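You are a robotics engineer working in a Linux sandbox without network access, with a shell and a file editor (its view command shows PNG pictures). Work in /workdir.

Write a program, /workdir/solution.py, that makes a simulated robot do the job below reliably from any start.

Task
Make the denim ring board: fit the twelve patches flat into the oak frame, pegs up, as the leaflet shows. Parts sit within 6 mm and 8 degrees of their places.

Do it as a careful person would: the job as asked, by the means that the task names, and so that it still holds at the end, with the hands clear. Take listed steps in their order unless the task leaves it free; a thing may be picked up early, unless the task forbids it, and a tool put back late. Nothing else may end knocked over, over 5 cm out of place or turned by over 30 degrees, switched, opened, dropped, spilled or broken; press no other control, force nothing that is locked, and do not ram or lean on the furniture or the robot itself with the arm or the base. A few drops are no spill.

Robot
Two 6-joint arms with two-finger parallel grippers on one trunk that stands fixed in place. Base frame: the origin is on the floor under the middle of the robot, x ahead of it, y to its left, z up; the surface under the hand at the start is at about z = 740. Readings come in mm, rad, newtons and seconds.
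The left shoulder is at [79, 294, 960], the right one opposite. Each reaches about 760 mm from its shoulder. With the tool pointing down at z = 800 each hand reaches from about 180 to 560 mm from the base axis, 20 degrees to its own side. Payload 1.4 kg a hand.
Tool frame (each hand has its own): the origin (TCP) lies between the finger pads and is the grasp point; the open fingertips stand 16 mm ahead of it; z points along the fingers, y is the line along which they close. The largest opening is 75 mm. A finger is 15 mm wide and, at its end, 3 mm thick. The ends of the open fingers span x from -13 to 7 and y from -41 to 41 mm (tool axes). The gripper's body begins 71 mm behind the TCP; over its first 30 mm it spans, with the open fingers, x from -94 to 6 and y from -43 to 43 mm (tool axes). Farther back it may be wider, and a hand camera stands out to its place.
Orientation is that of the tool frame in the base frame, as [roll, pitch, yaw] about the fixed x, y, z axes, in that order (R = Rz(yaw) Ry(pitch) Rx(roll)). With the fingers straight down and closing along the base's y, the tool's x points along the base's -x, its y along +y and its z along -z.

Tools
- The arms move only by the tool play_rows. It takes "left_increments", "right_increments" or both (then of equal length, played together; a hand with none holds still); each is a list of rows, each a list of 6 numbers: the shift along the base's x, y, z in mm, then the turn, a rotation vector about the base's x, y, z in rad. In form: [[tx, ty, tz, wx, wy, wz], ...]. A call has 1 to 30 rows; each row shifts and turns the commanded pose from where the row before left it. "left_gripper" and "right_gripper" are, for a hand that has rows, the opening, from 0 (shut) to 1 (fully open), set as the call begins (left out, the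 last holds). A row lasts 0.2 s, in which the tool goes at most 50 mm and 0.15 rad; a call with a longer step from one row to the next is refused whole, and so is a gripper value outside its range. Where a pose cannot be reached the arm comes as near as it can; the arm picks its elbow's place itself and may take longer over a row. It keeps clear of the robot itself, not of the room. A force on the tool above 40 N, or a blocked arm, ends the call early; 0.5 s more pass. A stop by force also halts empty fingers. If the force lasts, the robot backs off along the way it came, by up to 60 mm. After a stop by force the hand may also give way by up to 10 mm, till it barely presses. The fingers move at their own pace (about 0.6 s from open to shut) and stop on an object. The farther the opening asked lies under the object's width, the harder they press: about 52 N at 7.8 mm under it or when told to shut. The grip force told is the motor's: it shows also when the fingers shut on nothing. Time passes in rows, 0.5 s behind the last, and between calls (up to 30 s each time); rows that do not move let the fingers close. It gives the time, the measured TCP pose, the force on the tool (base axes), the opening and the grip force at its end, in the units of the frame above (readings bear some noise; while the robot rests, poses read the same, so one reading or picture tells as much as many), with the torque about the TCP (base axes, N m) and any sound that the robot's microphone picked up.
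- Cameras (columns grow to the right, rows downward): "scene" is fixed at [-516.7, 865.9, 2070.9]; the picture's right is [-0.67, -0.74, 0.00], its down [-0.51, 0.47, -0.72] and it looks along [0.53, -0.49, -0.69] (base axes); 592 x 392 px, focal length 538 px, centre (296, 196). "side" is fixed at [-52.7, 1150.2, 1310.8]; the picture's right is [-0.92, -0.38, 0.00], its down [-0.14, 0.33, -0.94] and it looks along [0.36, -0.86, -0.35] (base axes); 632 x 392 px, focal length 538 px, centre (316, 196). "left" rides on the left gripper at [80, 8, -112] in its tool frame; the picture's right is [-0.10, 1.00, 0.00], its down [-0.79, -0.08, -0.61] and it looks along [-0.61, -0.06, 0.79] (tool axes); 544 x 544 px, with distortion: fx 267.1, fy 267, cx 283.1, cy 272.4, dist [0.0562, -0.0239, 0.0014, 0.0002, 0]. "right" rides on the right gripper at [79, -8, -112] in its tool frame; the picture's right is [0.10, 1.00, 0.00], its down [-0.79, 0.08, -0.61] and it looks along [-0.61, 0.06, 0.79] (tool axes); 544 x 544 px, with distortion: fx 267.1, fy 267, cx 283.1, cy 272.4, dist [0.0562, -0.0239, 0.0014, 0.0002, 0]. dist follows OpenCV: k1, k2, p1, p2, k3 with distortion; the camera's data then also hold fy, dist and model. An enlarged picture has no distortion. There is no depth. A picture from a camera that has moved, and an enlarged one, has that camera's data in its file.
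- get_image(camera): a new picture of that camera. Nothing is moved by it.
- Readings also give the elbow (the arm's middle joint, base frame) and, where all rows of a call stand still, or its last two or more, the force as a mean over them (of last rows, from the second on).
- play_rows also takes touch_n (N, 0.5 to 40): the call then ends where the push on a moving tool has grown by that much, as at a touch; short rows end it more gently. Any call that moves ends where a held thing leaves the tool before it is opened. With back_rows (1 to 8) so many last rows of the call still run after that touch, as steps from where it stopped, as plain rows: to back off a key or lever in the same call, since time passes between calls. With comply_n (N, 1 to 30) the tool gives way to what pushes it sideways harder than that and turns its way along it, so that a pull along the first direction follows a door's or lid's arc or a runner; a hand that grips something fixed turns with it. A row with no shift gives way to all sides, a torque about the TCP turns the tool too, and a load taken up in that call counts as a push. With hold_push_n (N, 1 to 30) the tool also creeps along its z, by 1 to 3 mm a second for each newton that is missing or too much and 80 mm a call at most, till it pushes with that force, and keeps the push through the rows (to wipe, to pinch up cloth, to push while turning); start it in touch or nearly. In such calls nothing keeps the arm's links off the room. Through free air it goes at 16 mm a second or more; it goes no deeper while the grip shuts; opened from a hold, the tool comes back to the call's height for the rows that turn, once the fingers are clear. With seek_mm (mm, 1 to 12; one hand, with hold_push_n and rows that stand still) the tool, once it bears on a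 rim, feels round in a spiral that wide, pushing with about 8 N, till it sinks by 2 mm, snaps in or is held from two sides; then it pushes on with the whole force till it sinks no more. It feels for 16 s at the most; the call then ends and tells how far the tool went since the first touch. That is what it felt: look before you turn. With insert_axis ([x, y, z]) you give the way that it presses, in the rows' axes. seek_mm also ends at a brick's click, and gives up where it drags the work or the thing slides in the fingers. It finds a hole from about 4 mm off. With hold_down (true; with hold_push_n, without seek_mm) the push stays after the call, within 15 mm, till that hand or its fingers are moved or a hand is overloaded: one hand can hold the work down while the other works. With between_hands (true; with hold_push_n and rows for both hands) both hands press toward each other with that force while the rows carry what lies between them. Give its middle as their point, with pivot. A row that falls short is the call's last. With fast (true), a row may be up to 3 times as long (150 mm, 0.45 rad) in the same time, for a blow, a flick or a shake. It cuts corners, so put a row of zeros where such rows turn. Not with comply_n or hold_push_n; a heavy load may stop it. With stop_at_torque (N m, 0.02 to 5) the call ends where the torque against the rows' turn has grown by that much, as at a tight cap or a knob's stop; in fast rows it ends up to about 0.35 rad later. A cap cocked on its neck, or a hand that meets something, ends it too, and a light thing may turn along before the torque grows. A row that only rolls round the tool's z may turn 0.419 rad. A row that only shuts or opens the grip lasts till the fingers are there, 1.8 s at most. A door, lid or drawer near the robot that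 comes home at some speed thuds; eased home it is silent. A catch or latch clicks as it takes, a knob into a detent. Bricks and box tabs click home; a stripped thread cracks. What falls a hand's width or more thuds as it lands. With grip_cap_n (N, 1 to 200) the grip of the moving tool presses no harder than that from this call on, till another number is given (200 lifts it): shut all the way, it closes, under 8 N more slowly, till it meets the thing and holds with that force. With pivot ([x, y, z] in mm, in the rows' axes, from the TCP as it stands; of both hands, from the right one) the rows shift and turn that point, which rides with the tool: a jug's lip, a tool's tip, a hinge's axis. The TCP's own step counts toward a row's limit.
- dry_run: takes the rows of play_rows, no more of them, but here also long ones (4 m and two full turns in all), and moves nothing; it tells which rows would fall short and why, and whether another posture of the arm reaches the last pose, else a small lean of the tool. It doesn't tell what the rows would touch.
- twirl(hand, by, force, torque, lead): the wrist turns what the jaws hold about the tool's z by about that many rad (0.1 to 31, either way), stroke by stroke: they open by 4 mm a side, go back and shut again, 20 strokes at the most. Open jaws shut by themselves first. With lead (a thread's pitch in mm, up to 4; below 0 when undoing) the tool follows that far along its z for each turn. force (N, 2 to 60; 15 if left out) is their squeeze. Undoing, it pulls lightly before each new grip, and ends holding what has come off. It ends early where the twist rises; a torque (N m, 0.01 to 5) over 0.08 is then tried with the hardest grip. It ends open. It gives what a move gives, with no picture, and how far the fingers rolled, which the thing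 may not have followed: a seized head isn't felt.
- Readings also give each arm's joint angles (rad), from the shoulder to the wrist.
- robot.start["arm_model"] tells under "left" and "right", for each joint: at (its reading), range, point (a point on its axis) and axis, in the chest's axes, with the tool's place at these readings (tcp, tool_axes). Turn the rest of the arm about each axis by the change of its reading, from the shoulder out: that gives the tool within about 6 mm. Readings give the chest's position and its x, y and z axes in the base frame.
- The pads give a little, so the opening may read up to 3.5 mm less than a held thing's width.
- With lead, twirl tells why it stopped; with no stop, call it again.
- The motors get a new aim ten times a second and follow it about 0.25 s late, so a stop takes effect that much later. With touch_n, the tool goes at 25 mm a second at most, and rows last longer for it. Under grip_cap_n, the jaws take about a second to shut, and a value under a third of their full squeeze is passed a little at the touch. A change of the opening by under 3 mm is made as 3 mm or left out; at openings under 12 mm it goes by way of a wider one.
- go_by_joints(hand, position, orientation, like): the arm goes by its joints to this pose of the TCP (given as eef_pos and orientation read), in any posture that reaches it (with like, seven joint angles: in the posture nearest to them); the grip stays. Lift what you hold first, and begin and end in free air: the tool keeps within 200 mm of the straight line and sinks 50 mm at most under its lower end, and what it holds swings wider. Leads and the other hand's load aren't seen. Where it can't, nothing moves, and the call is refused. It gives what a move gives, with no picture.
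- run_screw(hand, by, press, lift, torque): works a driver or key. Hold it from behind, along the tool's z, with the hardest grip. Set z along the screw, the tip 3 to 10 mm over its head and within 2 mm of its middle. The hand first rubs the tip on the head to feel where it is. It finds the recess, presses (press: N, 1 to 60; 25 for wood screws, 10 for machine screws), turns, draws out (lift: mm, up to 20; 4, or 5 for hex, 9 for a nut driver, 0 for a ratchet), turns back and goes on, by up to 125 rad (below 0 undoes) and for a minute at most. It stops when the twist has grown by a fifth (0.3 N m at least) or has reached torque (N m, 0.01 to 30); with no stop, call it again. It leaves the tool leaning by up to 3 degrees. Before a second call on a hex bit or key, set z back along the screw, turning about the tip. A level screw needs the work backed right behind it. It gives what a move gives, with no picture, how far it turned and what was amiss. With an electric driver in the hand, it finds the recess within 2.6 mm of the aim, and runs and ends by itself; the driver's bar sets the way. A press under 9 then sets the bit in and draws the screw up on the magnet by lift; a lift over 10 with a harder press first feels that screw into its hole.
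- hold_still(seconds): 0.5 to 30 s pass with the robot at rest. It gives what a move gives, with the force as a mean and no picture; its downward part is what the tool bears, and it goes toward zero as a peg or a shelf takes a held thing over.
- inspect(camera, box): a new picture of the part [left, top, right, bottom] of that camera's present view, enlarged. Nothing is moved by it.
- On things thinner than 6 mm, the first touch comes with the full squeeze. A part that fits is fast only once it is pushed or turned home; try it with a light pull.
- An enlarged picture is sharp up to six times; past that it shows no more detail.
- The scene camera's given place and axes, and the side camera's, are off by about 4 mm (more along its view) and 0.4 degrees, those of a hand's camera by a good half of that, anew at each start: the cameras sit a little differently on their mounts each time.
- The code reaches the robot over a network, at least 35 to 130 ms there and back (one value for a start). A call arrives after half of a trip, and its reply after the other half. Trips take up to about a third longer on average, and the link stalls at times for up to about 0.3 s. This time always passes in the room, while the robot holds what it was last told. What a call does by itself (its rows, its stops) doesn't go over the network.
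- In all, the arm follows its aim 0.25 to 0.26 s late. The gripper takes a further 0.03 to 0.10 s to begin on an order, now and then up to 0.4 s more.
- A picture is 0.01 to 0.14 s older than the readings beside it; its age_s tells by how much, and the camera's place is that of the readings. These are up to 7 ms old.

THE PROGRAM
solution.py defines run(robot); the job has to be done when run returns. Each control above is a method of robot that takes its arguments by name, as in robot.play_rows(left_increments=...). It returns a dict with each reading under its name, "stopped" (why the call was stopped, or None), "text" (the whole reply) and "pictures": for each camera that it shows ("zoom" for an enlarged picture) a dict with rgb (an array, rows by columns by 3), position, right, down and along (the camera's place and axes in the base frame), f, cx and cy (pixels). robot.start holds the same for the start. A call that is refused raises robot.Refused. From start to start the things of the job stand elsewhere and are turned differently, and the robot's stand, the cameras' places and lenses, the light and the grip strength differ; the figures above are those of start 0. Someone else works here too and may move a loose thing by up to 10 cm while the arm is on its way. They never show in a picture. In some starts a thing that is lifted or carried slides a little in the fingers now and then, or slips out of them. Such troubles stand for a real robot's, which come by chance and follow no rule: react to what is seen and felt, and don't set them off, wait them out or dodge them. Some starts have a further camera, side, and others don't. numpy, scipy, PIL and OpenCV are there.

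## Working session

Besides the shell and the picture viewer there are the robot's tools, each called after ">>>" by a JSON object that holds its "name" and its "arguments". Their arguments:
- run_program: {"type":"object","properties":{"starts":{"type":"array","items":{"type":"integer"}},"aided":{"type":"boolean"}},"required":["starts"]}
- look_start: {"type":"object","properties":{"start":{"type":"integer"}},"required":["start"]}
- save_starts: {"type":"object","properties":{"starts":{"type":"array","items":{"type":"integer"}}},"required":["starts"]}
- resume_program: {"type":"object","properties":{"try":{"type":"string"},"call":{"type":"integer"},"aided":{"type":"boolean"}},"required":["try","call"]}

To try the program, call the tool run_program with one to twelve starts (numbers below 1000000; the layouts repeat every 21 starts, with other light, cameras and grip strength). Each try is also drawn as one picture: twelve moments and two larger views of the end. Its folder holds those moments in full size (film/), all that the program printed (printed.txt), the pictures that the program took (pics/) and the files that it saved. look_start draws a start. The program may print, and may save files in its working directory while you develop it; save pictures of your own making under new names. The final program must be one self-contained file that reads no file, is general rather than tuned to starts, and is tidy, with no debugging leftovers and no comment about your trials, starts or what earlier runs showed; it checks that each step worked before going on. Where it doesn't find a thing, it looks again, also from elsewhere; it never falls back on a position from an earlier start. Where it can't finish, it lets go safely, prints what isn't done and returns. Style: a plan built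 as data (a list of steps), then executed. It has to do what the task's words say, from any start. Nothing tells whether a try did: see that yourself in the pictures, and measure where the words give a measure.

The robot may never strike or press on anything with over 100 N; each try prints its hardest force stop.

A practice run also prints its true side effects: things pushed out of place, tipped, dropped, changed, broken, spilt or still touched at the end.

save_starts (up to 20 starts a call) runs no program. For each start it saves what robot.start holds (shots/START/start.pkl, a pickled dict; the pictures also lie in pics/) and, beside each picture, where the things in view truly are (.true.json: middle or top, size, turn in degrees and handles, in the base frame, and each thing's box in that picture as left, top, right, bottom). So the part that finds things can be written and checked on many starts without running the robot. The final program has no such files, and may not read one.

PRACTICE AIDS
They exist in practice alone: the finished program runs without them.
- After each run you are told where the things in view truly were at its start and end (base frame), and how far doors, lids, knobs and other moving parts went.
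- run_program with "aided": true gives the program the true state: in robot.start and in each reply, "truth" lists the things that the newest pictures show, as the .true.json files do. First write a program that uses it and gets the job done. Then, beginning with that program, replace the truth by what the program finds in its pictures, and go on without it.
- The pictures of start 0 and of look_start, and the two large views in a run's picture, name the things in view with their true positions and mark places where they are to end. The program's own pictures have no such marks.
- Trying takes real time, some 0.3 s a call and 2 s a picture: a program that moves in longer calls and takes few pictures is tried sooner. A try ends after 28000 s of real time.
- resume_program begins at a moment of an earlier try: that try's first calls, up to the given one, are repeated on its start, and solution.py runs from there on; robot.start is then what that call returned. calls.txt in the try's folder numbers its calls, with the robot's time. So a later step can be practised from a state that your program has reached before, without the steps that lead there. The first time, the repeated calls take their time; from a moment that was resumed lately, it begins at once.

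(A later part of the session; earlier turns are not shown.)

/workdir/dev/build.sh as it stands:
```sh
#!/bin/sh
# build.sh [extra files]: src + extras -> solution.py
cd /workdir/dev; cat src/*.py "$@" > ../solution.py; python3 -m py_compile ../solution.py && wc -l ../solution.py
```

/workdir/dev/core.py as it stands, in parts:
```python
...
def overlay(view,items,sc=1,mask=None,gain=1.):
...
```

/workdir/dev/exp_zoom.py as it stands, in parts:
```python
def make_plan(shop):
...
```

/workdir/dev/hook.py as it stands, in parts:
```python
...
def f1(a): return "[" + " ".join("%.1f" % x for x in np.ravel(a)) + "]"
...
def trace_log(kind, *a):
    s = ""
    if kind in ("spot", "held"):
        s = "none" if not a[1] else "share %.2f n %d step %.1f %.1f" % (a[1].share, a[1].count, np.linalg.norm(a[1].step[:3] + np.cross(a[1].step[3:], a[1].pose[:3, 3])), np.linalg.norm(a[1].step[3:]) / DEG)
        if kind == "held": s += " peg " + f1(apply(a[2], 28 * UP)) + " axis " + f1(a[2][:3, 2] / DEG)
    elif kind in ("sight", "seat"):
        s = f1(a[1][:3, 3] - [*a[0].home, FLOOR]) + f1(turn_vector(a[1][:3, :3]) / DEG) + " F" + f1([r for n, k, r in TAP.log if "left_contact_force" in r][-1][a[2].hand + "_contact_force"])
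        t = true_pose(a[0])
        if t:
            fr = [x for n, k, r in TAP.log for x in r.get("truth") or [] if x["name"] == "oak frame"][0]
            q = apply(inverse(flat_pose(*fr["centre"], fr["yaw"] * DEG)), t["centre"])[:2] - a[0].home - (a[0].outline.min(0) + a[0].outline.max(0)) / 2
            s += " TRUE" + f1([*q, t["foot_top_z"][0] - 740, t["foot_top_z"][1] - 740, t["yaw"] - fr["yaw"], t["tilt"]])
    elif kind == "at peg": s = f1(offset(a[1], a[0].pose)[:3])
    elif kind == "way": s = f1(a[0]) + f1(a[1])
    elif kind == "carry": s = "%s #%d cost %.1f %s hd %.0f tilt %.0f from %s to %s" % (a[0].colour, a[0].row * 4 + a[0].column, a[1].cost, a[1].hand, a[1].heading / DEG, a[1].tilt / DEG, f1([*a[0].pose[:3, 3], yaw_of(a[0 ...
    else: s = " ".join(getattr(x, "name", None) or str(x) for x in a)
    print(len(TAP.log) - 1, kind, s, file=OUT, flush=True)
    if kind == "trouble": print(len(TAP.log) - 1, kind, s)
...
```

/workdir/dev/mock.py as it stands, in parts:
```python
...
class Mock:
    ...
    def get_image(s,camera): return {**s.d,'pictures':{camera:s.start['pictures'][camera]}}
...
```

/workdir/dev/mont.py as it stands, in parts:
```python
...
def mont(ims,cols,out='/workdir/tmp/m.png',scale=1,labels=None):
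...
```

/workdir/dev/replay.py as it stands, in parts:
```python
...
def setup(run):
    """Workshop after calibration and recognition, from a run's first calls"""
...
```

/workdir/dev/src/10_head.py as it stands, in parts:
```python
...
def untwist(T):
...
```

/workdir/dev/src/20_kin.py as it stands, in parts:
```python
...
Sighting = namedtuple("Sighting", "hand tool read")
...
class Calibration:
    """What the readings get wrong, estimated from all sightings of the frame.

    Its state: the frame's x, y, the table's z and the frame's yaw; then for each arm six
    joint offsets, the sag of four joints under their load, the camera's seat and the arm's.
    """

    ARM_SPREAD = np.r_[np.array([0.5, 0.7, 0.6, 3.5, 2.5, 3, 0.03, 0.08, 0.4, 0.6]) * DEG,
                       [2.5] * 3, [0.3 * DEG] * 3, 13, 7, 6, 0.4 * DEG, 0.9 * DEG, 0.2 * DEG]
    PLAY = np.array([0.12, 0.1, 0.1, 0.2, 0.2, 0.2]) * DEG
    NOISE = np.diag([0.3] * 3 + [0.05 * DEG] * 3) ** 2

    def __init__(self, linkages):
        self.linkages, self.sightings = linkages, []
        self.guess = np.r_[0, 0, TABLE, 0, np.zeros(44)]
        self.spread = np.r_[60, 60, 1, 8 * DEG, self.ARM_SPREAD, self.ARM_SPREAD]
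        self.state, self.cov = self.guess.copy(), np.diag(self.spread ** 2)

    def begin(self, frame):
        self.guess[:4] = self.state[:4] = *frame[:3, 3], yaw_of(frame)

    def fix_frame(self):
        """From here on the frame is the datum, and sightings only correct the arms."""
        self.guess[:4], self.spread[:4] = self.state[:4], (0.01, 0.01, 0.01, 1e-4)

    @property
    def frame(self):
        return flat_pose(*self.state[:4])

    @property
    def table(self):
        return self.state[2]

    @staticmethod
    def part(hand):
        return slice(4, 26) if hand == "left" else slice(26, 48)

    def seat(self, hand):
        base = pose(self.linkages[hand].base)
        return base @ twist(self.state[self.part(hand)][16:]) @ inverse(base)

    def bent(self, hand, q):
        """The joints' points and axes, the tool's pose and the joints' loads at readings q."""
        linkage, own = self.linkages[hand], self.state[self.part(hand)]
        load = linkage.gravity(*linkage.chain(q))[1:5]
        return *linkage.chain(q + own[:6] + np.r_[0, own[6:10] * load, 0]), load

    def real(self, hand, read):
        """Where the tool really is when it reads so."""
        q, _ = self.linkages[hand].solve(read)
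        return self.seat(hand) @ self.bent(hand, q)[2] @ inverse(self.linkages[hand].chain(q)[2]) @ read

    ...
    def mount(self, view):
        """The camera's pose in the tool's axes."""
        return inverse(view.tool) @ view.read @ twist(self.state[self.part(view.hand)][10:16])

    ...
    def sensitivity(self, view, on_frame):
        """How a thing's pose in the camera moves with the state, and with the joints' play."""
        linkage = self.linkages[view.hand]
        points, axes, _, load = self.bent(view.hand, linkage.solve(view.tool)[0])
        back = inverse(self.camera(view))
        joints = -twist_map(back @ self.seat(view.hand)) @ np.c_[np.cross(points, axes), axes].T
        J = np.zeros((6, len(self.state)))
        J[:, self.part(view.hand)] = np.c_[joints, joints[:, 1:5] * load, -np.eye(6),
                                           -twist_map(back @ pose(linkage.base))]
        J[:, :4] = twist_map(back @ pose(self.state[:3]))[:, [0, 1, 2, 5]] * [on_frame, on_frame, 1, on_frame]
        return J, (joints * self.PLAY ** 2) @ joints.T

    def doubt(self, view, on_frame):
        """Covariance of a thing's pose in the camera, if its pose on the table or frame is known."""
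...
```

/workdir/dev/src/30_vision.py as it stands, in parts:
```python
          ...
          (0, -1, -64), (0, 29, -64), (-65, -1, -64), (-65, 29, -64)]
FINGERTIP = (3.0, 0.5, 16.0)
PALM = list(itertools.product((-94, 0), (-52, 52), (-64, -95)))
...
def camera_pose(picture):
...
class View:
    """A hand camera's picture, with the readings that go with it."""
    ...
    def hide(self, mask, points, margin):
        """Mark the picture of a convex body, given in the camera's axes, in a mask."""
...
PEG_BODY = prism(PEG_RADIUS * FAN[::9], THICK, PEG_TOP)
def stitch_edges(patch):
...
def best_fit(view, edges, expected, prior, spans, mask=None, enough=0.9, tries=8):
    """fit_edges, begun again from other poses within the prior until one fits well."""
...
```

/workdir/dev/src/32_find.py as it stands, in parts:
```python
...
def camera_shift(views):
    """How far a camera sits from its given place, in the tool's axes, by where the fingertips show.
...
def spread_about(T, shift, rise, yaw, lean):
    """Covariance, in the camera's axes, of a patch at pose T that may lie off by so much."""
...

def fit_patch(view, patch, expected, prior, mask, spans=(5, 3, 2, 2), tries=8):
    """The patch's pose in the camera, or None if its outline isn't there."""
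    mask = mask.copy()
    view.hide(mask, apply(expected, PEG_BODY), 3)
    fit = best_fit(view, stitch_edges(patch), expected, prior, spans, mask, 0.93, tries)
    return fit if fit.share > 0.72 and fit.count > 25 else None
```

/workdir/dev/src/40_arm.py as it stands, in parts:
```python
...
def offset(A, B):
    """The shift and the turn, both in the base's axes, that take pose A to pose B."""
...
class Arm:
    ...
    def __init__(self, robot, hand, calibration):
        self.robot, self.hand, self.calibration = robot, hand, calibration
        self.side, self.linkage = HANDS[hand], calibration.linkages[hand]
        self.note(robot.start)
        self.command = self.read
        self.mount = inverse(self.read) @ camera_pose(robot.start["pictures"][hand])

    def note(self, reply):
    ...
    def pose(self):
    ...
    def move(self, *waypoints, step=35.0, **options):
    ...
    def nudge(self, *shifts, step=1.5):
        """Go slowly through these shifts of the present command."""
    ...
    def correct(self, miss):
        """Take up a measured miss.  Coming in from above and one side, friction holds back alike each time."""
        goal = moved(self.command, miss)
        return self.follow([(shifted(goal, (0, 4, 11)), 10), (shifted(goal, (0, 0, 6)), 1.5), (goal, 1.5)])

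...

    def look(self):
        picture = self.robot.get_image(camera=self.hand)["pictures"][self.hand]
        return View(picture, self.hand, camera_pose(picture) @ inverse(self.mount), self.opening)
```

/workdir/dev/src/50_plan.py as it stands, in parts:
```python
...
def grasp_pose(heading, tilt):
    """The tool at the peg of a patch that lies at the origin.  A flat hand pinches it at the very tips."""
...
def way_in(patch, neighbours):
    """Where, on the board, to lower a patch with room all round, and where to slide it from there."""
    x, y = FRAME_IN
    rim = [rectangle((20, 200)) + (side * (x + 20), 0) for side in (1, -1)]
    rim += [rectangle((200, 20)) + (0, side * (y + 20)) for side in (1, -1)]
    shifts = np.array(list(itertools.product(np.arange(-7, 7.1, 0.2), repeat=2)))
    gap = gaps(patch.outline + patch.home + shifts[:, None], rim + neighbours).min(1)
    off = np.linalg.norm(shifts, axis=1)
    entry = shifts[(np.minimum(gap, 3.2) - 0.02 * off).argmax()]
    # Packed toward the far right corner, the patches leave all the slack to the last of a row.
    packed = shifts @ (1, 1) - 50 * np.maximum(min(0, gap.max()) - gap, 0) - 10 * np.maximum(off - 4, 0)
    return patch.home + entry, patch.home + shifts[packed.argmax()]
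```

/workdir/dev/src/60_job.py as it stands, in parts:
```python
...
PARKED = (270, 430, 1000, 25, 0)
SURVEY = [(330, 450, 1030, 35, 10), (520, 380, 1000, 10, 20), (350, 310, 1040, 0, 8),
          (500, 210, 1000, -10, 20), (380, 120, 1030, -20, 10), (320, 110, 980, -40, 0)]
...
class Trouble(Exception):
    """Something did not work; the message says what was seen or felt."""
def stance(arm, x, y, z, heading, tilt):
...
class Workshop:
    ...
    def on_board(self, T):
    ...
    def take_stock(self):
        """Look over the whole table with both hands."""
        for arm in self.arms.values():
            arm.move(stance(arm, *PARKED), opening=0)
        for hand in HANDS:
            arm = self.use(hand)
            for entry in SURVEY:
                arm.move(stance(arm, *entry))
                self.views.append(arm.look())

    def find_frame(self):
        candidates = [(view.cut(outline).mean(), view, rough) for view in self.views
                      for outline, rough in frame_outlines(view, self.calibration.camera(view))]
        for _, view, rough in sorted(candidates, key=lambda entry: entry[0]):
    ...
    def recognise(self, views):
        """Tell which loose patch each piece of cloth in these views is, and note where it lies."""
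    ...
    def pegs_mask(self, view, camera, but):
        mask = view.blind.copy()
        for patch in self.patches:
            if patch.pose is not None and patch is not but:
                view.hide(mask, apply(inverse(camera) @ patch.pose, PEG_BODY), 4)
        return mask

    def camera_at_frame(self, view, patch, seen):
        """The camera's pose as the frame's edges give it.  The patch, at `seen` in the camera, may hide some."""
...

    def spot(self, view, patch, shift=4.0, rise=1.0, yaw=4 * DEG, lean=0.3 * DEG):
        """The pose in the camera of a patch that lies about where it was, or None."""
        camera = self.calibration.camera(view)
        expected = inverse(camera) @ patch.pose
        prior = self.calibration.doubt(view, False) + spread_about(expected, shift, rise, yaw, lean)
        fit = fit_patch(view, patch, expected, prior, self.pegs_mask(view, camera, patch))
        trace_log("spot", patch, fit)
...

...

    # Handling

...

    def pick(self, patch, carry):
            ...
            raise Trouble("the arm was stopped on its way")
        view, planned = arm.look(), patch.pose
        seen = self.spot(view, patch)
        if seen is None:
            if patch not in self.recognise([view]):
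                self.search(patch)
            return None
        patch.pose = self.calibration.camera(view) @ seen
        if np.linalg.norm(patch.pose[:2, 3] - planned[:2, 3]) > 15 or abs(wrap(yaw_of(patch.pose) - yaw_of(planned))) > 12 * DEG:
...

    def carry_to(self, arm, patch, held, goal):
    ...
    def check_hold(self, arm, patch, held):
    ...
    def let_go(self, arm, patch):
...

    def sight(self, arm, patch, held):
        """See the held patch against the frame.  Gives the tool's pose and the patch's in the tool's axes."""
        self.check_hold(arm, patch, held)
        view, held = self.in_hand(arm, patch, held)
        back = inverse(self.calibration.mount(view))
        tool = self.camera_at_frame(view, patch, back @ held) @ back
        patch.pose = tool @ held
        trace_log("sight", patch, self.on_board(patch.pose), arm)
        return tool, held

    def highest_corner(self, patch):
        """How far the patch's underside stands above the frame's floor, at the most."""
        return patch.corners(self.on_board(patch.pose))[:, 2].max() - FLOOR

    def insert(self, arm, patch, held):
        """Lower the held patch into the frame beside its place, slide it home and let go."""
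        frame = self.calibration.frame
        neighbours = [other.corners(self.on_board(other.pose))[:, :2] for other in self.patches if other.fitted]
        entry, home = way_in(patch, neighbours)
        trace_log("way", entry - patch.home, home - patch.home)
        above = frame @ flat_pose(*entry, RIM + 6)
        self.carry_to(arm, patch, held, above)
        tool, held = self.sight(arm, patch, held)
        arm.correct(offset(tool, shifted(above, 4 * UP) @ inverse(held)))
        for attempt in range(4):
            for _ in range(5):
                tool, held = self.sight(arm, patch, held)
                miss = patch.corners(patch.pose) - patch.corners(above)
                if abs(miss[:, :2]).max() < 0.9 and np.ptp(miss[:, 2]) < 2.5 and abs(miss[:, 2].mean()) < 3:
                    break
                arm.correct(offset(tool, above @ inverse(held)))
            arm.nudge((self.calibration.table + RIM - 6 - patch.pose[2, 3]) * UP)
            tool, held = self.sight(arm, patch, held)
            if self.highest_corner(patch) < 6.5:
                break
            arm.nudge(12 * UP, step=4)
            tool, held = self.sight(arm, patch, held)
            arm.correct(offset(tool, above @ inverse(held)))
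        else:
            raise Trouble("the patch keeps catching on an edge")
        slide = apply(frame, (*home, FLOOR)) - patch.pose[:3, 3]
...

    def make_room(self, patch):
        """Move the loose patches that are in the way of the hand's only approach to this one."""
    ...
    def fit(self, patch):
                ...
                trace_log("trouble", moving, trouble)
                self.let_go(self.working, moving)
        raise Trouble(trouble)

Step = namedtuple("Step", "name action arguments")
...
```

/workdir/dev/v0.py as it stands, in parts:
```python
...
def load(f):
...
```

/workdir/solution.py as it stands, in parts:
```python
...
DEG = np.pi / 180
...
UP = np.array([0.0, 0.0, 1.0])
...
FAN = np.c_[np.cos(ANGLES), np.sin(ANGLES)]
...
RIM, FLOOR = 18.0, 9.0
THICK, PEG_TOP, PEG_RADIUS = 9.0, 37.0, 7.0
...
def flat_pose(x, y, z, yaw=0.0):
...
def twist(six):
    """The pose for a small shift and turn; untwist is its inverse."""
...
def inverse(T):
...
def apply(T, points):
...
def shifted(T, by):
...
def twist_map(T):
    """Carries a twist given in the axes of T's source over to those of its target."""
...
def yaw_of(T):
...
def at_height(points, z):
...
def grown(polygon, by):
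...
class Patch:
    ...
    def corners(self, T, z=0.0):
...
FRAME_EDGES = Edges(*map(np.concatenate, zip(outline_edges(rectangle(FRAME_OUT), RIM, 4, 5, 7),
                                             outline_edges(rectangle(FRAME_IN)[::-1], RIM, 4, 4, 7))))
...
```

```bash
cd /workdir/dev; python3 - <<'EOF'
def sub(f,*pairs):
    s=open(f).read()
    for a,b in pairs:
        assert s.count(a)==1,(f,a,s.count(a));s=s.replace(a,b)
    open(f,'w').write(s)
def between(f,a,b,new):
    s=open(f).read();i=s.index(a);j=s.index(b,i) if b else len(s);open(f,'w').write(s[:i]+new+s[j:])
sub('src/30_vision.py',("FINGERTIP = (3.0, 0.5, 16.0)","FINGERTIP = (5.1, 2.0, 14.6)"))
sub('src/20_kin.py',
("[2.5] * 3, [0.3 * DEG] * 3","[0.5] * 3, [0.3 * DEG] * 3"),
("    def fix_frame(self):",'''    def shift_camera(self, hand, shift):
        self.guess[self.part(hand)][10:13] = self.state[self.part(hand)][10:13] = shift

    def fix_frame(self):'''),
("return inverse(view.tool) @ view.read @ twist(self.state[self.part(view.hand)][10:16])","return twist(self.state[self.part(view.hand)][10:16]) @ inverse(view.tool) @ view.read"),
("joints[:, 1:5] * load, -np.eye(6),","joints[:, 1:5] * load, -twist_map(inverse(self.mount(view))),"))
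between('src/32_find.py','def fit_patch',None,'''def fit_patch(view, patch, expected, prior, mask):
    """The patch's pose in the camera, by its stitch line, or None if that isn't there."""
    mask = mask.copy()
    view.hide(mask, apply(expected, PEG_BODY), 2)
    fit = best_fit(view, stitch_edges(patch), expected, prior, (10, 6, 3, 2, 1.5), mask)
    trace_log("fit", patch, fit)
    return fit.pose if fit.share > 0.66 and fit.count > 28 else None
''')
sub('src/40_arm.py',
('''        self.mount = inverse(self.read) @ camera_pose(robot.start["pictures"][hand])
''','''        self.first_view = View(robot.start["pictures"][hand], hand, self.read, self.opening)
        self.mount = inverse(self.read) @ self.first_view.read
'''),
("[(shifted(goal, (0, 4, 11)), 10), (shifted(goal, (0, 0, 6)), 1.5), (goal, 1.5)]","[(shifted(goal, (0, 5, 22)), 12), (shifted(goal, (0, 0, 10)), 3), (goal, 2)]"))
between('src/40_arm.py','    def look(self)',None,'''    @property
    def sighting(self):
        return Sighting(self.hand, self.read, self.read @ self.mount)

    def view_of(self, picture):
        zoom = picture["f"] / self.first_view.lens[0, 0]
        return View(picture, self.hand, camera_pose(picture) @ inverse(self.mount), self.opening, zoom)

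    def look(self):
        return self.view_of(self.robot.get_image(camera=self.hand)["pictures"][self.hand])

    def look_at(self, points):
        """An enlarged view of these points, given in the camera's axes."""
        pixels, whole = self.first_view.pixels(points), min(self.first_view.blind.shape)
        size = int(np.clip(np.ptp(pixels, axis=0).max(), 110, whole / 2))
        left, top = (int(np.clip(middle - size / 2, 0, whole - size)) for middle in (pixels.min(0) + pixels.max(0)) / 2)
        reply = self.robot.inspect(camera=self.hand, box=[left, top, left + size, top + size])
        return self.view_of(reply["pictures"]["zoom"])
''')
J='src/60_job.py'
sub(J,('arm.move(stance(arm, *PARKED), opening=0)','arm.move(stance(arm, *PARKED))'),
('''                self.views.append(arm.look())

    def find_frame''','''                self.views.append(arm.look())
            self.calibration.shift_camera(hand, camera_shift(self.views[-len(SURVEY):]))
            trace_log("shift", self.calibration.state[self.calibration.part(hand)][10:13])

    def find_frame'''),
("view.hide(mask, apply(inverse(camera) @ patch.pose, PEG_BODY), 4)","view.hide(mask, apply(inverse(camera) @ patch.pose, PEG_BODY), 3)"))
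between(J,'    def spot(self','    # Handling','''    def spot(self, arm, patch, shift=4.0, rise=1.0, yaw=4 * DEG, lean=0.3 * DEG):
        """Look closely at a patch that lies about where it was.  Gives its pose in the camera, or None."""
        camera = self.calibration.camera(arm.sighting)
        expected = inverse(camera) @ patch.pose
        view = arm.look_at(apply(expected, at_height(grown(patch.outline, 4 + 2 * shift), THICK)))
        prior = self.calibration.doubt(view, False) + spread_about(expected, shift, rise, yaw, lean)
        return fit_patch(view, patch, expected, prior, self.pegs_mask(view, camera, patch))

    def in_hand(self, arm, patch, held):
        """The held patch's pose in the tool's axes, as it shows now."""
        mount = self.calibration.mount(arm.sighting)
        expected = inverse(mount) @ held
        view = arm.look_at(apply(expected, at_height(grown(patch.outline, 9), THICK)))
        for size in (1, 4):
            prior = spread_about(expected @ pose(28 * UP), 2 * size, 2 * size, 3 * size * DEG, 3 * size * DEG)
            seen = fit_patch(view, patch, expected, prior, view.blind)
            if seen is not None:
                trace_log("held", patch, None, mount @ seen)
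                return mount @ seen
        raise Trouble("the patch doesn't show in the hand")

''')
sub(J,('''        view, planned = arm.look(), patch.pose
        seen = self.spot(view, patch)
        if seen is None:
            if patch not in self.recognise([view]):''','''        planned, seen = patch.pose, self.spot(arm, patch)
        if seen is None:
            if patch not in self.recognise([arm.look()]):'''),
("patch.pose = self.calibration.camera(view) @ seen","patch.pose = self.calibration.camera(arm.sighting) @ seen"))
between(J,'    def sight(self','    def make_room','''    def sight(self, arm, patch, held):
        """See the tool, and so the held patch, against the frame.  Gives the tool's pose."""
        self.check_hold(arm, patch, held)
        view = arm.look()
        back = inverse(self.calibration.mount(view))
        tool = self.camera_at_frame(view, patch, back @ held) @ back
        patch.pose = tool @ held
        trace_log("sight", patch, self.on_board(patch.pose), arm)
        return tool

    def highest_corner(self, patch):
        """How far the patch's underside stands above the frame's floor, at the most."""
        return patch.corners(self.on_board(patch.pose))[:, 2].max() - FLOOR

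    def line_up(self, arm, patch, held, above, tolerance):
        """Bring the held patch level over its way in."""
        tool = self.sight(arm, patch, held)
        for _ in range(4):
            arm.correct(offset(tool, above @ inverse(held)))
            tool = self.sight(arm, patch, held)
            miss = patch.corners(patch.pose) - patch.corners(above)
            if np.linalg.norm(miss[:, :2], axis=1).max() < tolerance and np.ptp(miss[:, 2]) < 2.5:
                break

    def lower(self, arm, patch, held, above):
        """Let the patch sink into the frame; if it lands on an edge, ease it round its way in.

        Gives its pose in the tool's axes, and whether it is in.
        """
        arm.nudge((self.calibration.table + FLOOR - patch.pose[2, 3]) * UP, step=2)
        for attempt in range(3):
            held = self.in_hand(arm, patch, held)
            self.sight(arm, patch, held)
            if self.highest_corner(patch) < 6.5 or attempt == 2:
                return held, self.highest_corner(patch) < 6.5
            miss = (above - patch.pose)[:3, 3] * (1, 1, 0)
            arm.nudge(*[1.5 * miss + (3 + attempt) * np.r_[way, 0] for way in FAN[::6]], miss, step=2)

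    def insert(self, arm, patch, held):
        """Lower the held patch into the frame beside its place, slide it home and let go."""
        frame = self.calibration.frame
        neighbours = [other.corners(self.on_board(other.pose))[:, :2] for other in self.patches if other.fitted]
        entry, room, home = way_in(patch, neighbours)
        trace_log("way", entry - patch.home, home - patch.home, room)
        above = frame @ flat_pose(*entry, RIM + 8)
        self.carry_to(arm, patch, held, above)
        held = self.in_hand(arm, patch, held)
        for _ in range(4):
            self.line_up(arm, patch, held, above, max(0.9, 0.55 * room))
            held, sunk = self.lower(arm, patch, held, above)
            if sunk:
                break
            arm.nudge(25 * UP, step=5)
            held = self.in_hand(arm, patch, held)
        else:
            raise Trouble("the patch keeps catching on an edge")
        slide = apply(frame, (*home, FLOOR)) - patch.pose[:3, 3]
        beyond = frame[:3, :3] @ (1, 1, 0)
        arm.nudge(slide[2] * UP, slide + 7 * beyond, slide + 7 * beyond, slide + 2 * beyond, step=2)
        self.sight(arm, patch, held)
        self.let_go(arm, patch)

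    def inspect_seat(self, arm, patch):
        """Look whether a patch in the frame lies flat at its place."""
        seen = self.spot(arm, patch, 2.0, 2.0, 2 * DEG, 2 * DEG)
        if seen is None:
            return False
        patch.pose = self.camera_at_frame(arm.look(), patch, seen) @ seen
        lying = self.on_board(patch.pose)
        trace_log("seat", patch, lying, arm)
        return (np.linalg.norm(lying[:2, 3] - patch.home) < 5.5 and abs(yaw_of(lying)) < 5 * DEG
                and self.highest_corner(patch) < 3)

''')
sub(J,('''                self.let_go(self.working, moving)
''','''                if moving.pose is None:
                    raise
                self.let_go(self.working, moving)
'''))
sub('src/50_plan.py',("    entry = shifts[(np.minimum(gap, 3.2) - 0.02 * off).argmax()]","    entry = (np.minimum(gap, 4.5) - 0.02 * off).argmax()"),
("np.arange(-7, 7.1, 0.2)","np.arange(-9, 9.1, 0.2)"),
("return patch.home + entry, patch.home","return patch.home + shifts[entry], gap[entry], patch.home"),
("and where to slide it from there.","how much room that is, and where to slide it."))
sub('hook.py',('''    if kind in ("spot", "held"):
        s = "none" if not a[1] else "share %.2f n %d step %.1f %.1f" % (a[1].share, a[1].count, np.linalg.norm(a[1].step[:3] + np.cross(a[1].step[3:], a[1].pose[:3, 3])), np.linalg.norm(a[1].step[3:]) / DEG)
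        if kind == "held": s += " peg " + f1(apply(a[2], 28 * UP)) + " axis " + f1(a[2][:3, 2] / DEG)
''','''    if kind == "fit":
        s = "share %.2f n %d step %.1f %.1f" % (a[1].share, a[1].count, np.linalg.norm(a[1].step[:3] + np.cross(a[1].step[3:], a[1].pose[:3, 3])), np.linalg.norm(a[1].step[3:]) / DEG)
    elif kind == "held": s = "peg " + f1(apply(a[2], 28 * UP)) + " axis " + f1(a[2][:3, 2] / DEG)
'''),('s = f1(a[0]) + f1(a[1])','s = f1(a[0]) + f1(a[1]) + f1(a[2])'),
(''' + " F" + f1([r for n, k, r in TAP.log if "left_contact_force" in r][-1][a[2].hand + "_contact_force"])''',''))
EOF
cat > /tmp/edit.py <<'EOF'
def sub(f,*pairs):
    s=open(f).read()
    for a,b in pairs:
        assert s.count(a)==1,(f,a,s.count(a));s=s.replace(a,b)
    open(f,'w').write(s)
def between(f,a,b,new):
    s=open(f).read();i=s.index(a);j=s.index(b,i) if b else len(s);open(f,'w').write(s[:i]+new+s[j:])
EOF
cp /tmp/edit.py edit.py; ./build.sh hook.py; python3 -m pyflakes ../solution.py 2>&1 | head
```

```text
1422 ../solution.py
python3.13: No module named pyflakes
```

>>> {"name": "run_program", "arguments": {"starts": [9], "aided": true}}

```text
start 9: the program ran to its end; ended at 303 s after 228 calls; force stops 0; side effects: none; picture: runs/010_start9/film.png
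truly, at the start (base frame, mm): dark denim patch middle [251.0, -224.0, 758.0], turned -122.0 degrees; pale denim patch middle [520.0, 337.0, 758.0], turned 166.0 degrees; grey denim patch middle [579.0, -370.0, 758.0], turned -70.0 degrees; cream denim patch middle [648.0, 350.0, 758.0], turned 172.0 degrees; grey denim patch middle [671.0, 250.0, 758.0], turned 115.0 degrees; cream denim patch middle [406.0, -436.0, 758.0], turned -159.0 degrees; dark denim patch middle [491.0, 192.0, 758.0], turned 135.0 degrees; pale denim patch middle [501.0, -248.0, 758.0], turned 72.0 degrees; pale denim patch middle [657.0, -502.0, 758.0], turned -22.0 degrees; dark denim patch middle [501.0, 469.0, 758.0], turned -28.0 degrees; cream denim patch middle [717.0, -340.0, 758.0], turned 168.0 degrees; grey denim patch middle [315.0, 248.0, 758.0], turned -62.0 degrees; oak frame middle [510.0, -20.0, 749.0], turned -90.0 degrees
truly, at the end (base frame, mm): dark denim patch middle [251.0, -224.0, 758.0], turned -122.0 degrees; pale denim patch middle [520.0, 337.0, 758.0], turned 166.0 degrees; grey denim patch middle [579.0, -370.0, 758.0], turned -70.0 degrees; cream denim patch middle [648.0, 350.0, 758.0], turned 172.0 degrees; grey denim patch middle [671.0, 250.0, 758.0], turned 115.0 degrees; cream denim patch middle [406.0, -436.0, 758.0], turned -159.0 degrees; dark denim patch middle [491.0, 192.0, 758.0], turned 135.0 degrees; pale denim patch middle [501.0, -248.0, 758.0], turned 72.0 degrees; pale denim patch middle [573.0, 57.0, 767.0], turned -90.0 degrees; dark denim patch middle [571.0, 2.0, 767.0], turned -90.0 degrees; cream denim patch middle [566.0, -59.0, 767.0], turned -90.0 degrees; grey denim patch middle [567.0, -108.0, 767.0], turned -90.0 degrees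; red square mop pad middle [480.0, 595.0, 753.0], turned -100.0 degrees; teal square mop pad middle [477.0, 670.0, 753.0], turned -82.0 degrees; red square mop pad middle [555.0, 592.0, 753.0], turned -76.0 degrees; teal square mop pad middle [553.0, 668.0, 753.0], turned -85.0 degrees
181 trouble pale patch 4 of row 1 the fingers missed the peg (opening 38 mm)
227 trouble pale patch 4 of row 1 the pale patch 4 of row 1 is not to be seen
Could not fit the pale patch 4 of row 1: the pale patch 4 of row 1 is not to be seen.
Not done: fit the pale patch 4 of row 1; fit the pale patch 1 of row 2; fit the dark patch 2 of row 2; fit the cream patch 3 of row 2; fit the grey patch 4 of row 2; fit the cream patch 1 of row 3; fit the grey patch 2 of row 3; fit the pale patch 3 of row 3; fit the dark patch 4 of row 3
calls 228 cpu 14
```

```bash
cd /workdir; head -110 runs/010_start9/trace.txt | cut -c1-130
```

```text
14 shift [ 0.32 -0.03  0.86]
27 shift [ 1.37  3.37 -2.23]
48 carry grey #0 cost 1.9 right hd 60 tilt 35 from [323.7 247.2 739.9 -60.0] to frame
51 fit share 1.00 n 73 step 4.9 1.8
56 at peg [0.2 -0.7 -2.9]
58 way [-4.0 -3.4][0.6 1.0][4.6]
60 fit share 1.00 n 57 step 1.2 0.5
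60 held peg [-4.2 -0.6 1.5] axis [-32.8 0.1 -47.0]
61 sight [-2.7 -4.0 55.0][0.1 -0.5 -0.7] TRUE[-3.0 -5.2 64.0 101.0 -1.0 1.0]
63 sight [-3.8 -1.6 19.8][0.2 0.1 0.1] TRUE[-4.0 -3.2 29.0 66.0 0.0 0.0]
65 fit share 1.00 n 58 step 0.1 0.1
65 held peg [-4.2 -0.6 1.4] axis [-32.8 0.2 -47.0]
66 sight [-4.3 -0.8 0.9][0.3 0.2 0.3] TRUE[-4.0 -2.2 10.0 48.0 0.0 0.0]
68 sight [-1.3 2.1 -0.1][0.1 1.2 0.8] TRUE[-0.0 0.8 9.0 47.0 1.0 1.0]
71 fit share 1.00 n 76 step 0.8 1.1
72 seat [-0.8 2.1 -0.7][-0.1 0.1 0.7] TRUE[-0.0 0.8 9.0 46.0 1.0 0.0]
72 carry cream #1 cost 7.8 right hd -5 tilt 49 from [728.1 -333.8 739.9 170.0] to [600.0 -260.0]
74 fit share 0.88 n 70 step 18.2 3.3
74 carry cream #1 cost 7.0 right hd -10 tilt 49 from [716.2 -347.0 744.2 166.8] to [600.0 -260.0]
76 fit share 1.00 n 87 step 3.7 0.4
79 at peg [-0.8 -0.0 -0.7]
87 carry cream #1 cost 1.1 right hd -20 tilt 30 from [600.8 -259.4 739.9 -148.1] to frame
89 fit share 0.97 n 86 step 5.3 0.9
91 at peg [-0.7 -0.8 0.4]
93 way [-3.0 -3.4][0.4 1.0][4.6]
95 fit share 1.00 n 71 step 1.7 0.4
95 held peg [-4.2 -0.7 3.8] axis [-28.3 0.1 -49.8]
96 sight [-2.9 -1.5 56.1][0.8 0.1 -0.2] TRUE[-2.3 -0.8 64.0 102.0 0.0 1.0]
98 sight [-3.4 -3.6 20.1][-0.1 -0.1 0.4] TRUE[-5.3 -2.8 28.0 65.0 1.0 0.0]
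100 fit share 1.00 n 71 step 0.1 0.2
100 held peg [-4.3 -0.7 3.8] axis [-28.2 0.1 -49.8]
101 sight [-3.7 -3.5 0.7][-0.1 -0.1 0.3] TRUE[-5.3 -2.8 9.0 46.0 1.0 0.0]
103 sight [1.5 -0.8 2.2][-1.3 0.8 0.7] TRUE[-3.3 1.2 9.0 48.0 1.0 1.0]
106 fit share 1.00 n 89 step 1.5 1.6
107 seat [1.7 -1.4 2.3][-0.2 0.0 0.5] TRUE[-3.3 1.2 9.0 46.0 1.0 0.0]
107 carry dark #2 cost 1.0 left hd 30 tilt 30 from [505.1 474.0 739.9 -30.0] to frame
110 fit share 1.00 n 78 step 5.2 2.4
115 at peg [0.0 -0.5 -1.2]
117 way [-2.4 -3.4][3.4 1.0][4.6]
119 fit share 1.00 n 60 step 1.5 0.4
119 held peg [-3.6 -0.1 1.9] axis [-28.4 0.1 -49.8]
120 sight [-1.6 -4.3 56.2][0.6 0.2 0.2] TRUE[-1.7 -5.0 65.0 103.0 0.0 1.0]
122 sight [-0.4 -1.9 19.7][-0.1 -0.3 -0.8] TRUE[-0.7 -3.0 29.0 66.0 -1.0 0.0]
124 sight [-3.9 -2.7 16.4][-0.1 -0.2 -0.2] TRUE[-4.7 -4.0 26.0 63.0 0.0 0.0]
126 fit share 1.00 n 60 step 0.1 0.1
126 held peg [-3.6 -0.1 1.8] axis [-28.4 0.1 -49.8]
127 sight [-4.6 -3.8 -0.1][-0.3 0.0 -0.3] TRUE[-4.7 -5.0 9.0 46.0 0.0 0.0]
129 sight [-0.3 1.9 0.5][-0.9 0.9 0.0] TRUE[-0.7 1.0 9.0 48.0 0.0 1.0]
132 fit share 1.00 n 78 step 1.8 1.2
133 seat [-0.0 1.9 0.4][-0.1 -0.0 -0.1] TRUE[-0.7 1.0 9.0 46.0 0.0 0.0]
133 carry pale #3 cost 6.6 right hd -5 tilt 43 from [660.8 -496.4 739.9 -20.0] to [320.0 -140.0]
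136 fit share 0.97 n 73 step 7.6 2.6
139 at peg [0.3 -1.0 -0.6]
147 carry pale #3 cost 1.1 left hd -5 tilt 25 from [320.0 -140.7 739.9 -45.3] to frame
150 fit share 1.00 n 75 step 2.3 0.3
155 at peg [2.9 -2.8 19.4]
157 way [2.0 -9.0][1.6 1.0][2.5]
159 fit share 1.00 n 76 step 1.3 0.3
159 held peg [6.4 -0.1 19.2] axis [-24.2 -0.1 -51.9]
160 sight [24.1 -17.7 122.3][-1.5 -1.0 3.0] TRUE[19.0 -20.8 126.0 166.0 3.0 2.0]
162 sight [0.6 -6.0 24.0][0.8 -0.6 -0.2] TRUE[0.0 -6.8 32.0 71.0 0.0 1.0]
164 sight [4.0 -8.0 16.8][0.1 -0.3 -0.3] TRUE[3.0 -9.8 25.0 62.0 0.0 0.0]
166 sight [1.1 -10.9 16.6][-0.1 -0.0 -0.1] TRUE[0.0 -11.8 26.0 63.0 0.0 0.0]
168 sight [2.4 -7.9 18.2][-0.0 -0.1 -0.0] TRUE[2.0 -8.8 28.0 65.0 0.0 0.0]
170 fit share 1.00 n 76 step 0.1 0.1
170 held peg [6.5 -0.1 19.2] axis [-24.2 -0.1 -51.9]
171 sight [2.9 -8.0 -0.5][-0.1 -0.1 -0.2] TRUE[2.0 -8.8 9.0 46.0 0.0 0.0]
173 sight [7.2 1.8 -0.8][-0.1 -0.1 -0.2] TRUE[6.0 1.2 9.0 46.0 0.0 0.0]
176 fit share 0.97 n 74 step 6.4 0.2
177 seat [16.6 1.9 -1.9][-0.5 -0.5 -0.3] TRUE[6.0 1.2 9.0 46.0 0.0 0.0]
177 carry pale #3 cost 0.6 left hd -25 tilt 25 from [580.5 53.5 747.1 -89.9] to frame
179 fit share 0.71 n 55 step 2.0 0.2
180 at peg [-5.4 -15.5 56.5]
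181 trouble pale patch 4 of row 1 the fingers missed the peg (opening 38 mm)
183 carry pale #3 cost 0.6 left hd -25 tilt 25 from [580.4 52.7 748.9 -89.8] to frame
185 fit share 0.63 n 49 step 3.6 0.3
227 trouble pale patch 4 of row 1 the pale patch 4 of row 1 is not to be seen
```

```bash
cd /workdir/dev; python3 t13.py 010_start9 99 105; python3 t13.py 010_start9 148 157;  python3 t13.py 010_start9 178 183; python3 - <<'EOF'
import pickle
log=pickle.load(open('/workdir/runs/010_start9/log.pk','rb'))
for i in (149,155,180):
    r=log[i][2];print(i,[l for l in r['text'].split('\n') if not l.startswith(('right','chest'))])
EOF
cat > t11.py <<'EOF'
from replay import *
import core,sys
log,shop,r=setup(sys.argv[1]);want=[int(a) for a in sys.argv[2:]]
rec=[]
o1=core.fit_frame
def ff(view,cal,mask=None,search=False):
    exp=inverse(cal.camera(view))@cal.frame
    f=o1(view,cal,mask,search);rec.append((r.i,view,f,mask,exp));return f
core.fit_frame=ff
r.upto=max(want)
try:
    for step in make_plan(shop)[4:]: step.action(*step.arguments)
except End: pass
ims=[];lab=[]
for j,v,f,mask,exp in rec:
    if j in want:
        items=[(exp,FRAME_EDGES.points,(255,0,0))]
        if f: items+=[(f.pose,FRAME_EDGES.points,(0,255,0))];print(j,f.share,f.count,untwist(inverse(exp)@f.pose)*[1,1,1,57,57,57])
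        ims.append(overlay(v,items,1.4,mask,gain=1.2)[:560]);lab.append(str(j))
mont(ims,2,labels=lab)
EOF
python3 t11.py 010_start9 101 103 107 177
```

```text
99 r 11 dcmd [  0.     0.   -20.08   0.     0.     0.  ] lag [ 0.89 -0.31  6.72  0.05 -0.33  0.17] [-2.4 -0.9  1. ] 12.7
102 r 14 dcmd [ 6.59 -6.03 -0.73  0.    0.    0.  ] lag [-1.89  2.62  8.95  0.84  0.6   0.66] [5.6 1.8 2.5] 12.7
104 r 1 dcmd [0. 0. 0. 0. 0. 0.] lag [ 0.31  1.62  5.35  0.71 -0.19  0.4 ] [3.4 0.5 0.3] 37.8
105 r 5 dcmd [-0.05  1.36 56.19  0.71 -0.19  0.4 ] lag [-1.45 -1.74 -6.54 -0.42  0.4  -0.05] [ 6.3  3.1 -2.3] 37.8
148 r 10 dcmd [ -55.22 -270.97  177.03   23.63   40.77    0.34] lag [ 0.73  0.51  0.32 -0.08 -0.33  0.21] [-5.4  3.  -3.6] 37.8
149 l 18 dcmd [  37.39 -579.85 -162.97    2.31  -23.69  -29.1 ] lag [ 3.16 -1.06  1.26 -0.32  0.01 -0.  ] [-3.7  7.8 -0.4] 37.8
151 l 7 dcmd [  0.54  -1.28 -60.14   0.05   0.09  -0.  ] lag [ 3.12 -2.58 15.6  -0.47 -0.13  0.01] [1.  0.2 1.3] 37.8
152 l 8 dcmd [ -2.33   2.23 -15.56   0.37   0.09  -0.01] lag [ 5.45 -4.81 31.16 -0.84 -0.22  0.02] [0.5 0.1 0.8] 37.8
153 l 8 dcmd [ -2.33   2.23 -15.56   0.37   0.09  -0.01] lag [ 7.77 -7.04 46.72 -1.21 -0.32  0.03] [ 0.7 -0.8  0.6] 37.8
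154 l 8 dcmd [ -2.33   2.23 -15.56   0.37   0.09  -0.01] lag [10.1  -9.27 62.27 -1.57 -0.41  0.03] [ 0.6 -0.2  1.5] 37.8
155 l 8 dcmd [ -2.33   2.23 -15.56   0.37   0.09  -0.01] lag [ 12.43 -11.49  77.83  -1.94  -0.51   0.04] [0.3 1.  1.3] 37.8
156 l 1 dcmd [0. 0. 0. 0. 0. 0.] lag [ 11.93 -11.19  76.73  -1.78  -0.45  -0.06] [ 0.2  0.7 -0.2] 12.4
157 l 9 dcmd [  9.96  -8.07 122.37  -1.48  -0.39   0.03] lag [ 10.57 -11.32  73.96  -1.45  -0.5    0.14] [-4.8  8.4 -2.1] 12.4
178 l 4 dcmd [ -0.9  -12.98 -15.67  -0.73   1.02  23.88] lag [ -4.27 -15.29  51.81  -1.1    0.62   2.2 ] [-7.9  4.6 -0.6] 38.4
180 l 6 dcmd [ -0.24  -1.16 -49.16  -0.13  -0.14   0.  ] lag [ -5.53 -15.13  52.87  -1.13   0.64   2.09] [ 2.8 -1.1  1.2] 38.4
181 l 4 dcmd [-0.03  0.48 49.17 -0.   -0.01  0.  ] lag [ -6.4  -16.2   55.    -1.46   0.04   1.97] [-4.6  3.  -2.5] 38.4
182 l 1 dcmd [0. 0. 0. 0. 0. 0.] lag [ -7.   -15.6   55.1   -1.4    0.2    1.97] [-2.9  1.6 -0.8] 38.4
183 l 10 dcmd [ -7.38 -14.43 107.93  -1.38   0.23   1.97] lag [ -2.52  -6.48 -25.03  -0.43  -0.13   0.51] [-5.1  2.1  0. ] 38.4
149 ['t: 202.3', 'left_eef_pos: [307.1, -151.1, 838.2]', 'left_orientation: [-3.075, 0.421, 3.115]', 'left_contact_force: [-3.7, 7.8, -0.4]', 'left_ft_torque: [-0.06, 0.0, -0.05]', 'left_grip_width: 37.8', 'left_gripper_force: 0.0', 'left_joint angles: [1.107, 0.883, 0.0, 1.122, 0.869, 1.906, 1.021]', 'left_elbow: [159.9, 99.9, 1128.1]', "left joints allow a turn about the tool's z of: [3.142, -1.047]"]
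155 ['t: 213.0', 'left_eef_pos: [307.6, -153.9, 792.4]', 'left_orientation: [-3.073, 0.422, 3.116]', 'left_contact_force: [0.3, 1.0, 1.3]', 'left_ft_torque: [0.0, 0.01, 0.0]', 'left_grip_width: 37.8', 'left_gripper_force: 0.0', 'left_joint angles: [1.108, 0.949, 0.0, 1.187, 0.735, 1.906, 1.021]', 'left_elbow: [165.1, 90.0, 1114.0]', "left joints allow a turn about the tool's z of: [3.142, -0.873]"]
180 ['t: 248.0', 'left_eef_pos: [563.6, 32.4, 838.6]', 'left_orientation: [-3.058, 0.45, 2.809]', 'left_contact_force: [2.8, -1.1, 1.2]', 'left_ft_torque: [0.03, 0.07, 0.01]', 'left_grip_width: 38.4', 'left_gripper_force: 0.1', 'left_joint angles: [0.473, 1.07, 0.0, 0.796, 0.819, 1.548, 0.126]', 'left_elbow: [284.0, 185.0, 1086.9]', "left joints allow a turn about the tool's z of: [2.269, -1.92]"]
101 0.6887417218543046 104 [ 0.16  0.9   0.13  0.09  0.08 -0.09]
103 0.6928104575163399 106 [-1.44  1.82 -0.71  0.44 -0.08  0.09]
107 0.8176470588235294 139 [-1.3   1.82 -0.54  0.29  0.05 -0.06]
177 0.6439393939393939 170 [-4.37  2.88  2.8   0.54  0.22 -0.19]
```

View /workdir/tmp/m.png

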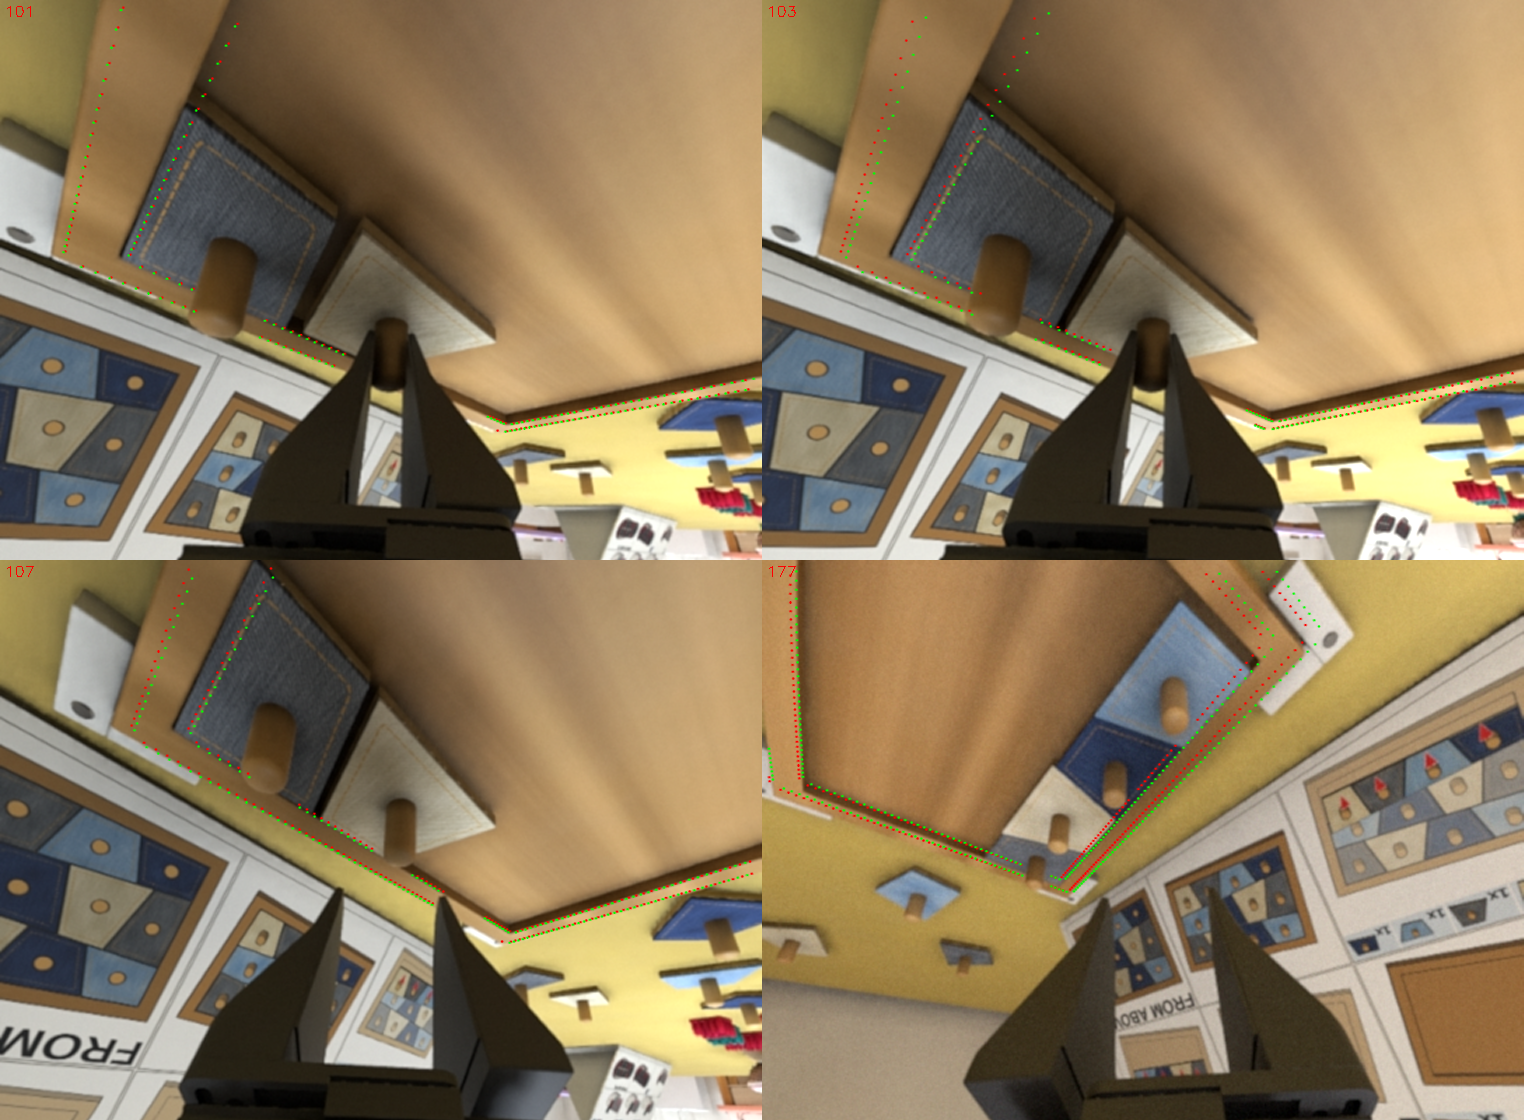

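```bash
cd /workdir/dev; cat > exp_dry.py <<'EOF'

def make_plan(shop):
    def probe():
        for arm in shop.arms.values(): arm.move(stance(arm, *PARKED))
        arm = shop.arms["left"]; arm.move(stance(arm, 400, 150, 900, 0, 10))
        rng = np.random.default_rng(0); n = 0; out = []
        while n < 420:
            p = np.array([rng.uniform(230, 430), rng.uniform(-330, 480), 740.])
            T = shifted(grasp_pose(rng.uniform(-130, 130) * DEG, rng.uniform(5, 50) * DEG), p + rng.choice([0, 62]) * UP)
            slack, margin = shop.calibration.room("left", T)
            if slack < 8 or margin < .07: continue
            n += 1
            path = between(arm.command, shifted(T, (0, 0, 900 - T[2, 3])), 60) + [T]
            rows = [offset(a, b).tolist() for a, b in zip([arm.command] + path, path)]
            r = TAP.dry_run(left_increments=rows); out.append((T, len(rows), {k: v for k, v in r.items() if k not in ("truth", "pictures")}))
        pickle.dump(out, open("dry.pk", "wb"))
    return [Step("z", probe, ())]
EOF
./build.sh hook.py exp_dry.py
```

```text
1439 ../solution.py
```

>>> {"name": "run_program", "arguments": {"starts": [9]}}

```text
start 9: the program ran to its end; ended at 28 s after 423 calls; force stops 0; side effects: none; picture: runs/011_start9/film.png
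truly, at the start (base frame, mm): dark denim patch middle [251.0, -224.0, 758.0], turned -122.0 degrees; pale denim patch middle [520.0, 337.0, 758.0], turned 166.0 degrees; grey denim patch middle [579.0, -370.0, 758.0], turned -70.0 degrees; cream denim patch middle [648.0, 350.0, 758.0], turned 172.0 degrees; grey denim patch middle [671.0, 250.0, 758.0], turned 115.0 degrees; cream denim patch middle [406.0, -436.0, 758.0], turned -159.0 degrees; dark denim patch middle [491.0, 192.0, 758.0], turned 135.0 degrees; pale denim patch middle [501.0, -248.0, 758.0], turned 72.0 degrees; pale denim patch middle [657.0, -502.0, 758.0], turned -22.0 degrees; dark denim patch middle [501.0, 469.0, 758.0], turned -28.0 degrees; cream denim patch middle [717.0, -340.0, 758.0], turned 168.0 degrees; grey denim patch middle [315.0, 248.0, 758.0], turned -62.0 degrees; oak frame middle [510.0, -20.0, 749.0], turned -90.0 degrees
truly, at the end (base frame, mm): dark denim patch middle [251.0, -224.0, 758.0], turned -122.0 degrees; pale denim patch middle [520.0, 337.0, 758.0], turned 166.0 degrees; grey denim patch middle [579.0, -370.0, 758.0], turned -70.0 degrees; cream denim patch middle [648.0, 350.0, 758.0], turned 172.0 degrees; grey denim patch middle [671.0, 250.0, 758.0], turned 115.0 degrees; cream denim patch middle [406.0, -436.0, 758.0], turned -159.0 degrees; dark denim patch middle [491.0, 192.0, 758.0], turned 135.0 degrees; pale denim patch middle [501.0, -248.0, 758.0], turned 72.0 degrees; pale denim patch middle [657.0, -502.0, 758.0], turned -22.0 degrees; dark denim patch middle [501.0, 469.0, 758.0], turned -28.0 degrees; cream denim patch middle [717.0, -340.0, 758.0], turned 168.0 degrees; grey denim patch middle [315.0, 248.0, 758.0], turned -62.0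 degrees; oak frame middle [510.0, -20.0, 749.0], turned -90.0 degrees; leaflet middle [761.0, -28.0, 873.0], turned -97.0 degrees
All twelve patches lie flat at their places.
calls 423 cpu 2
```

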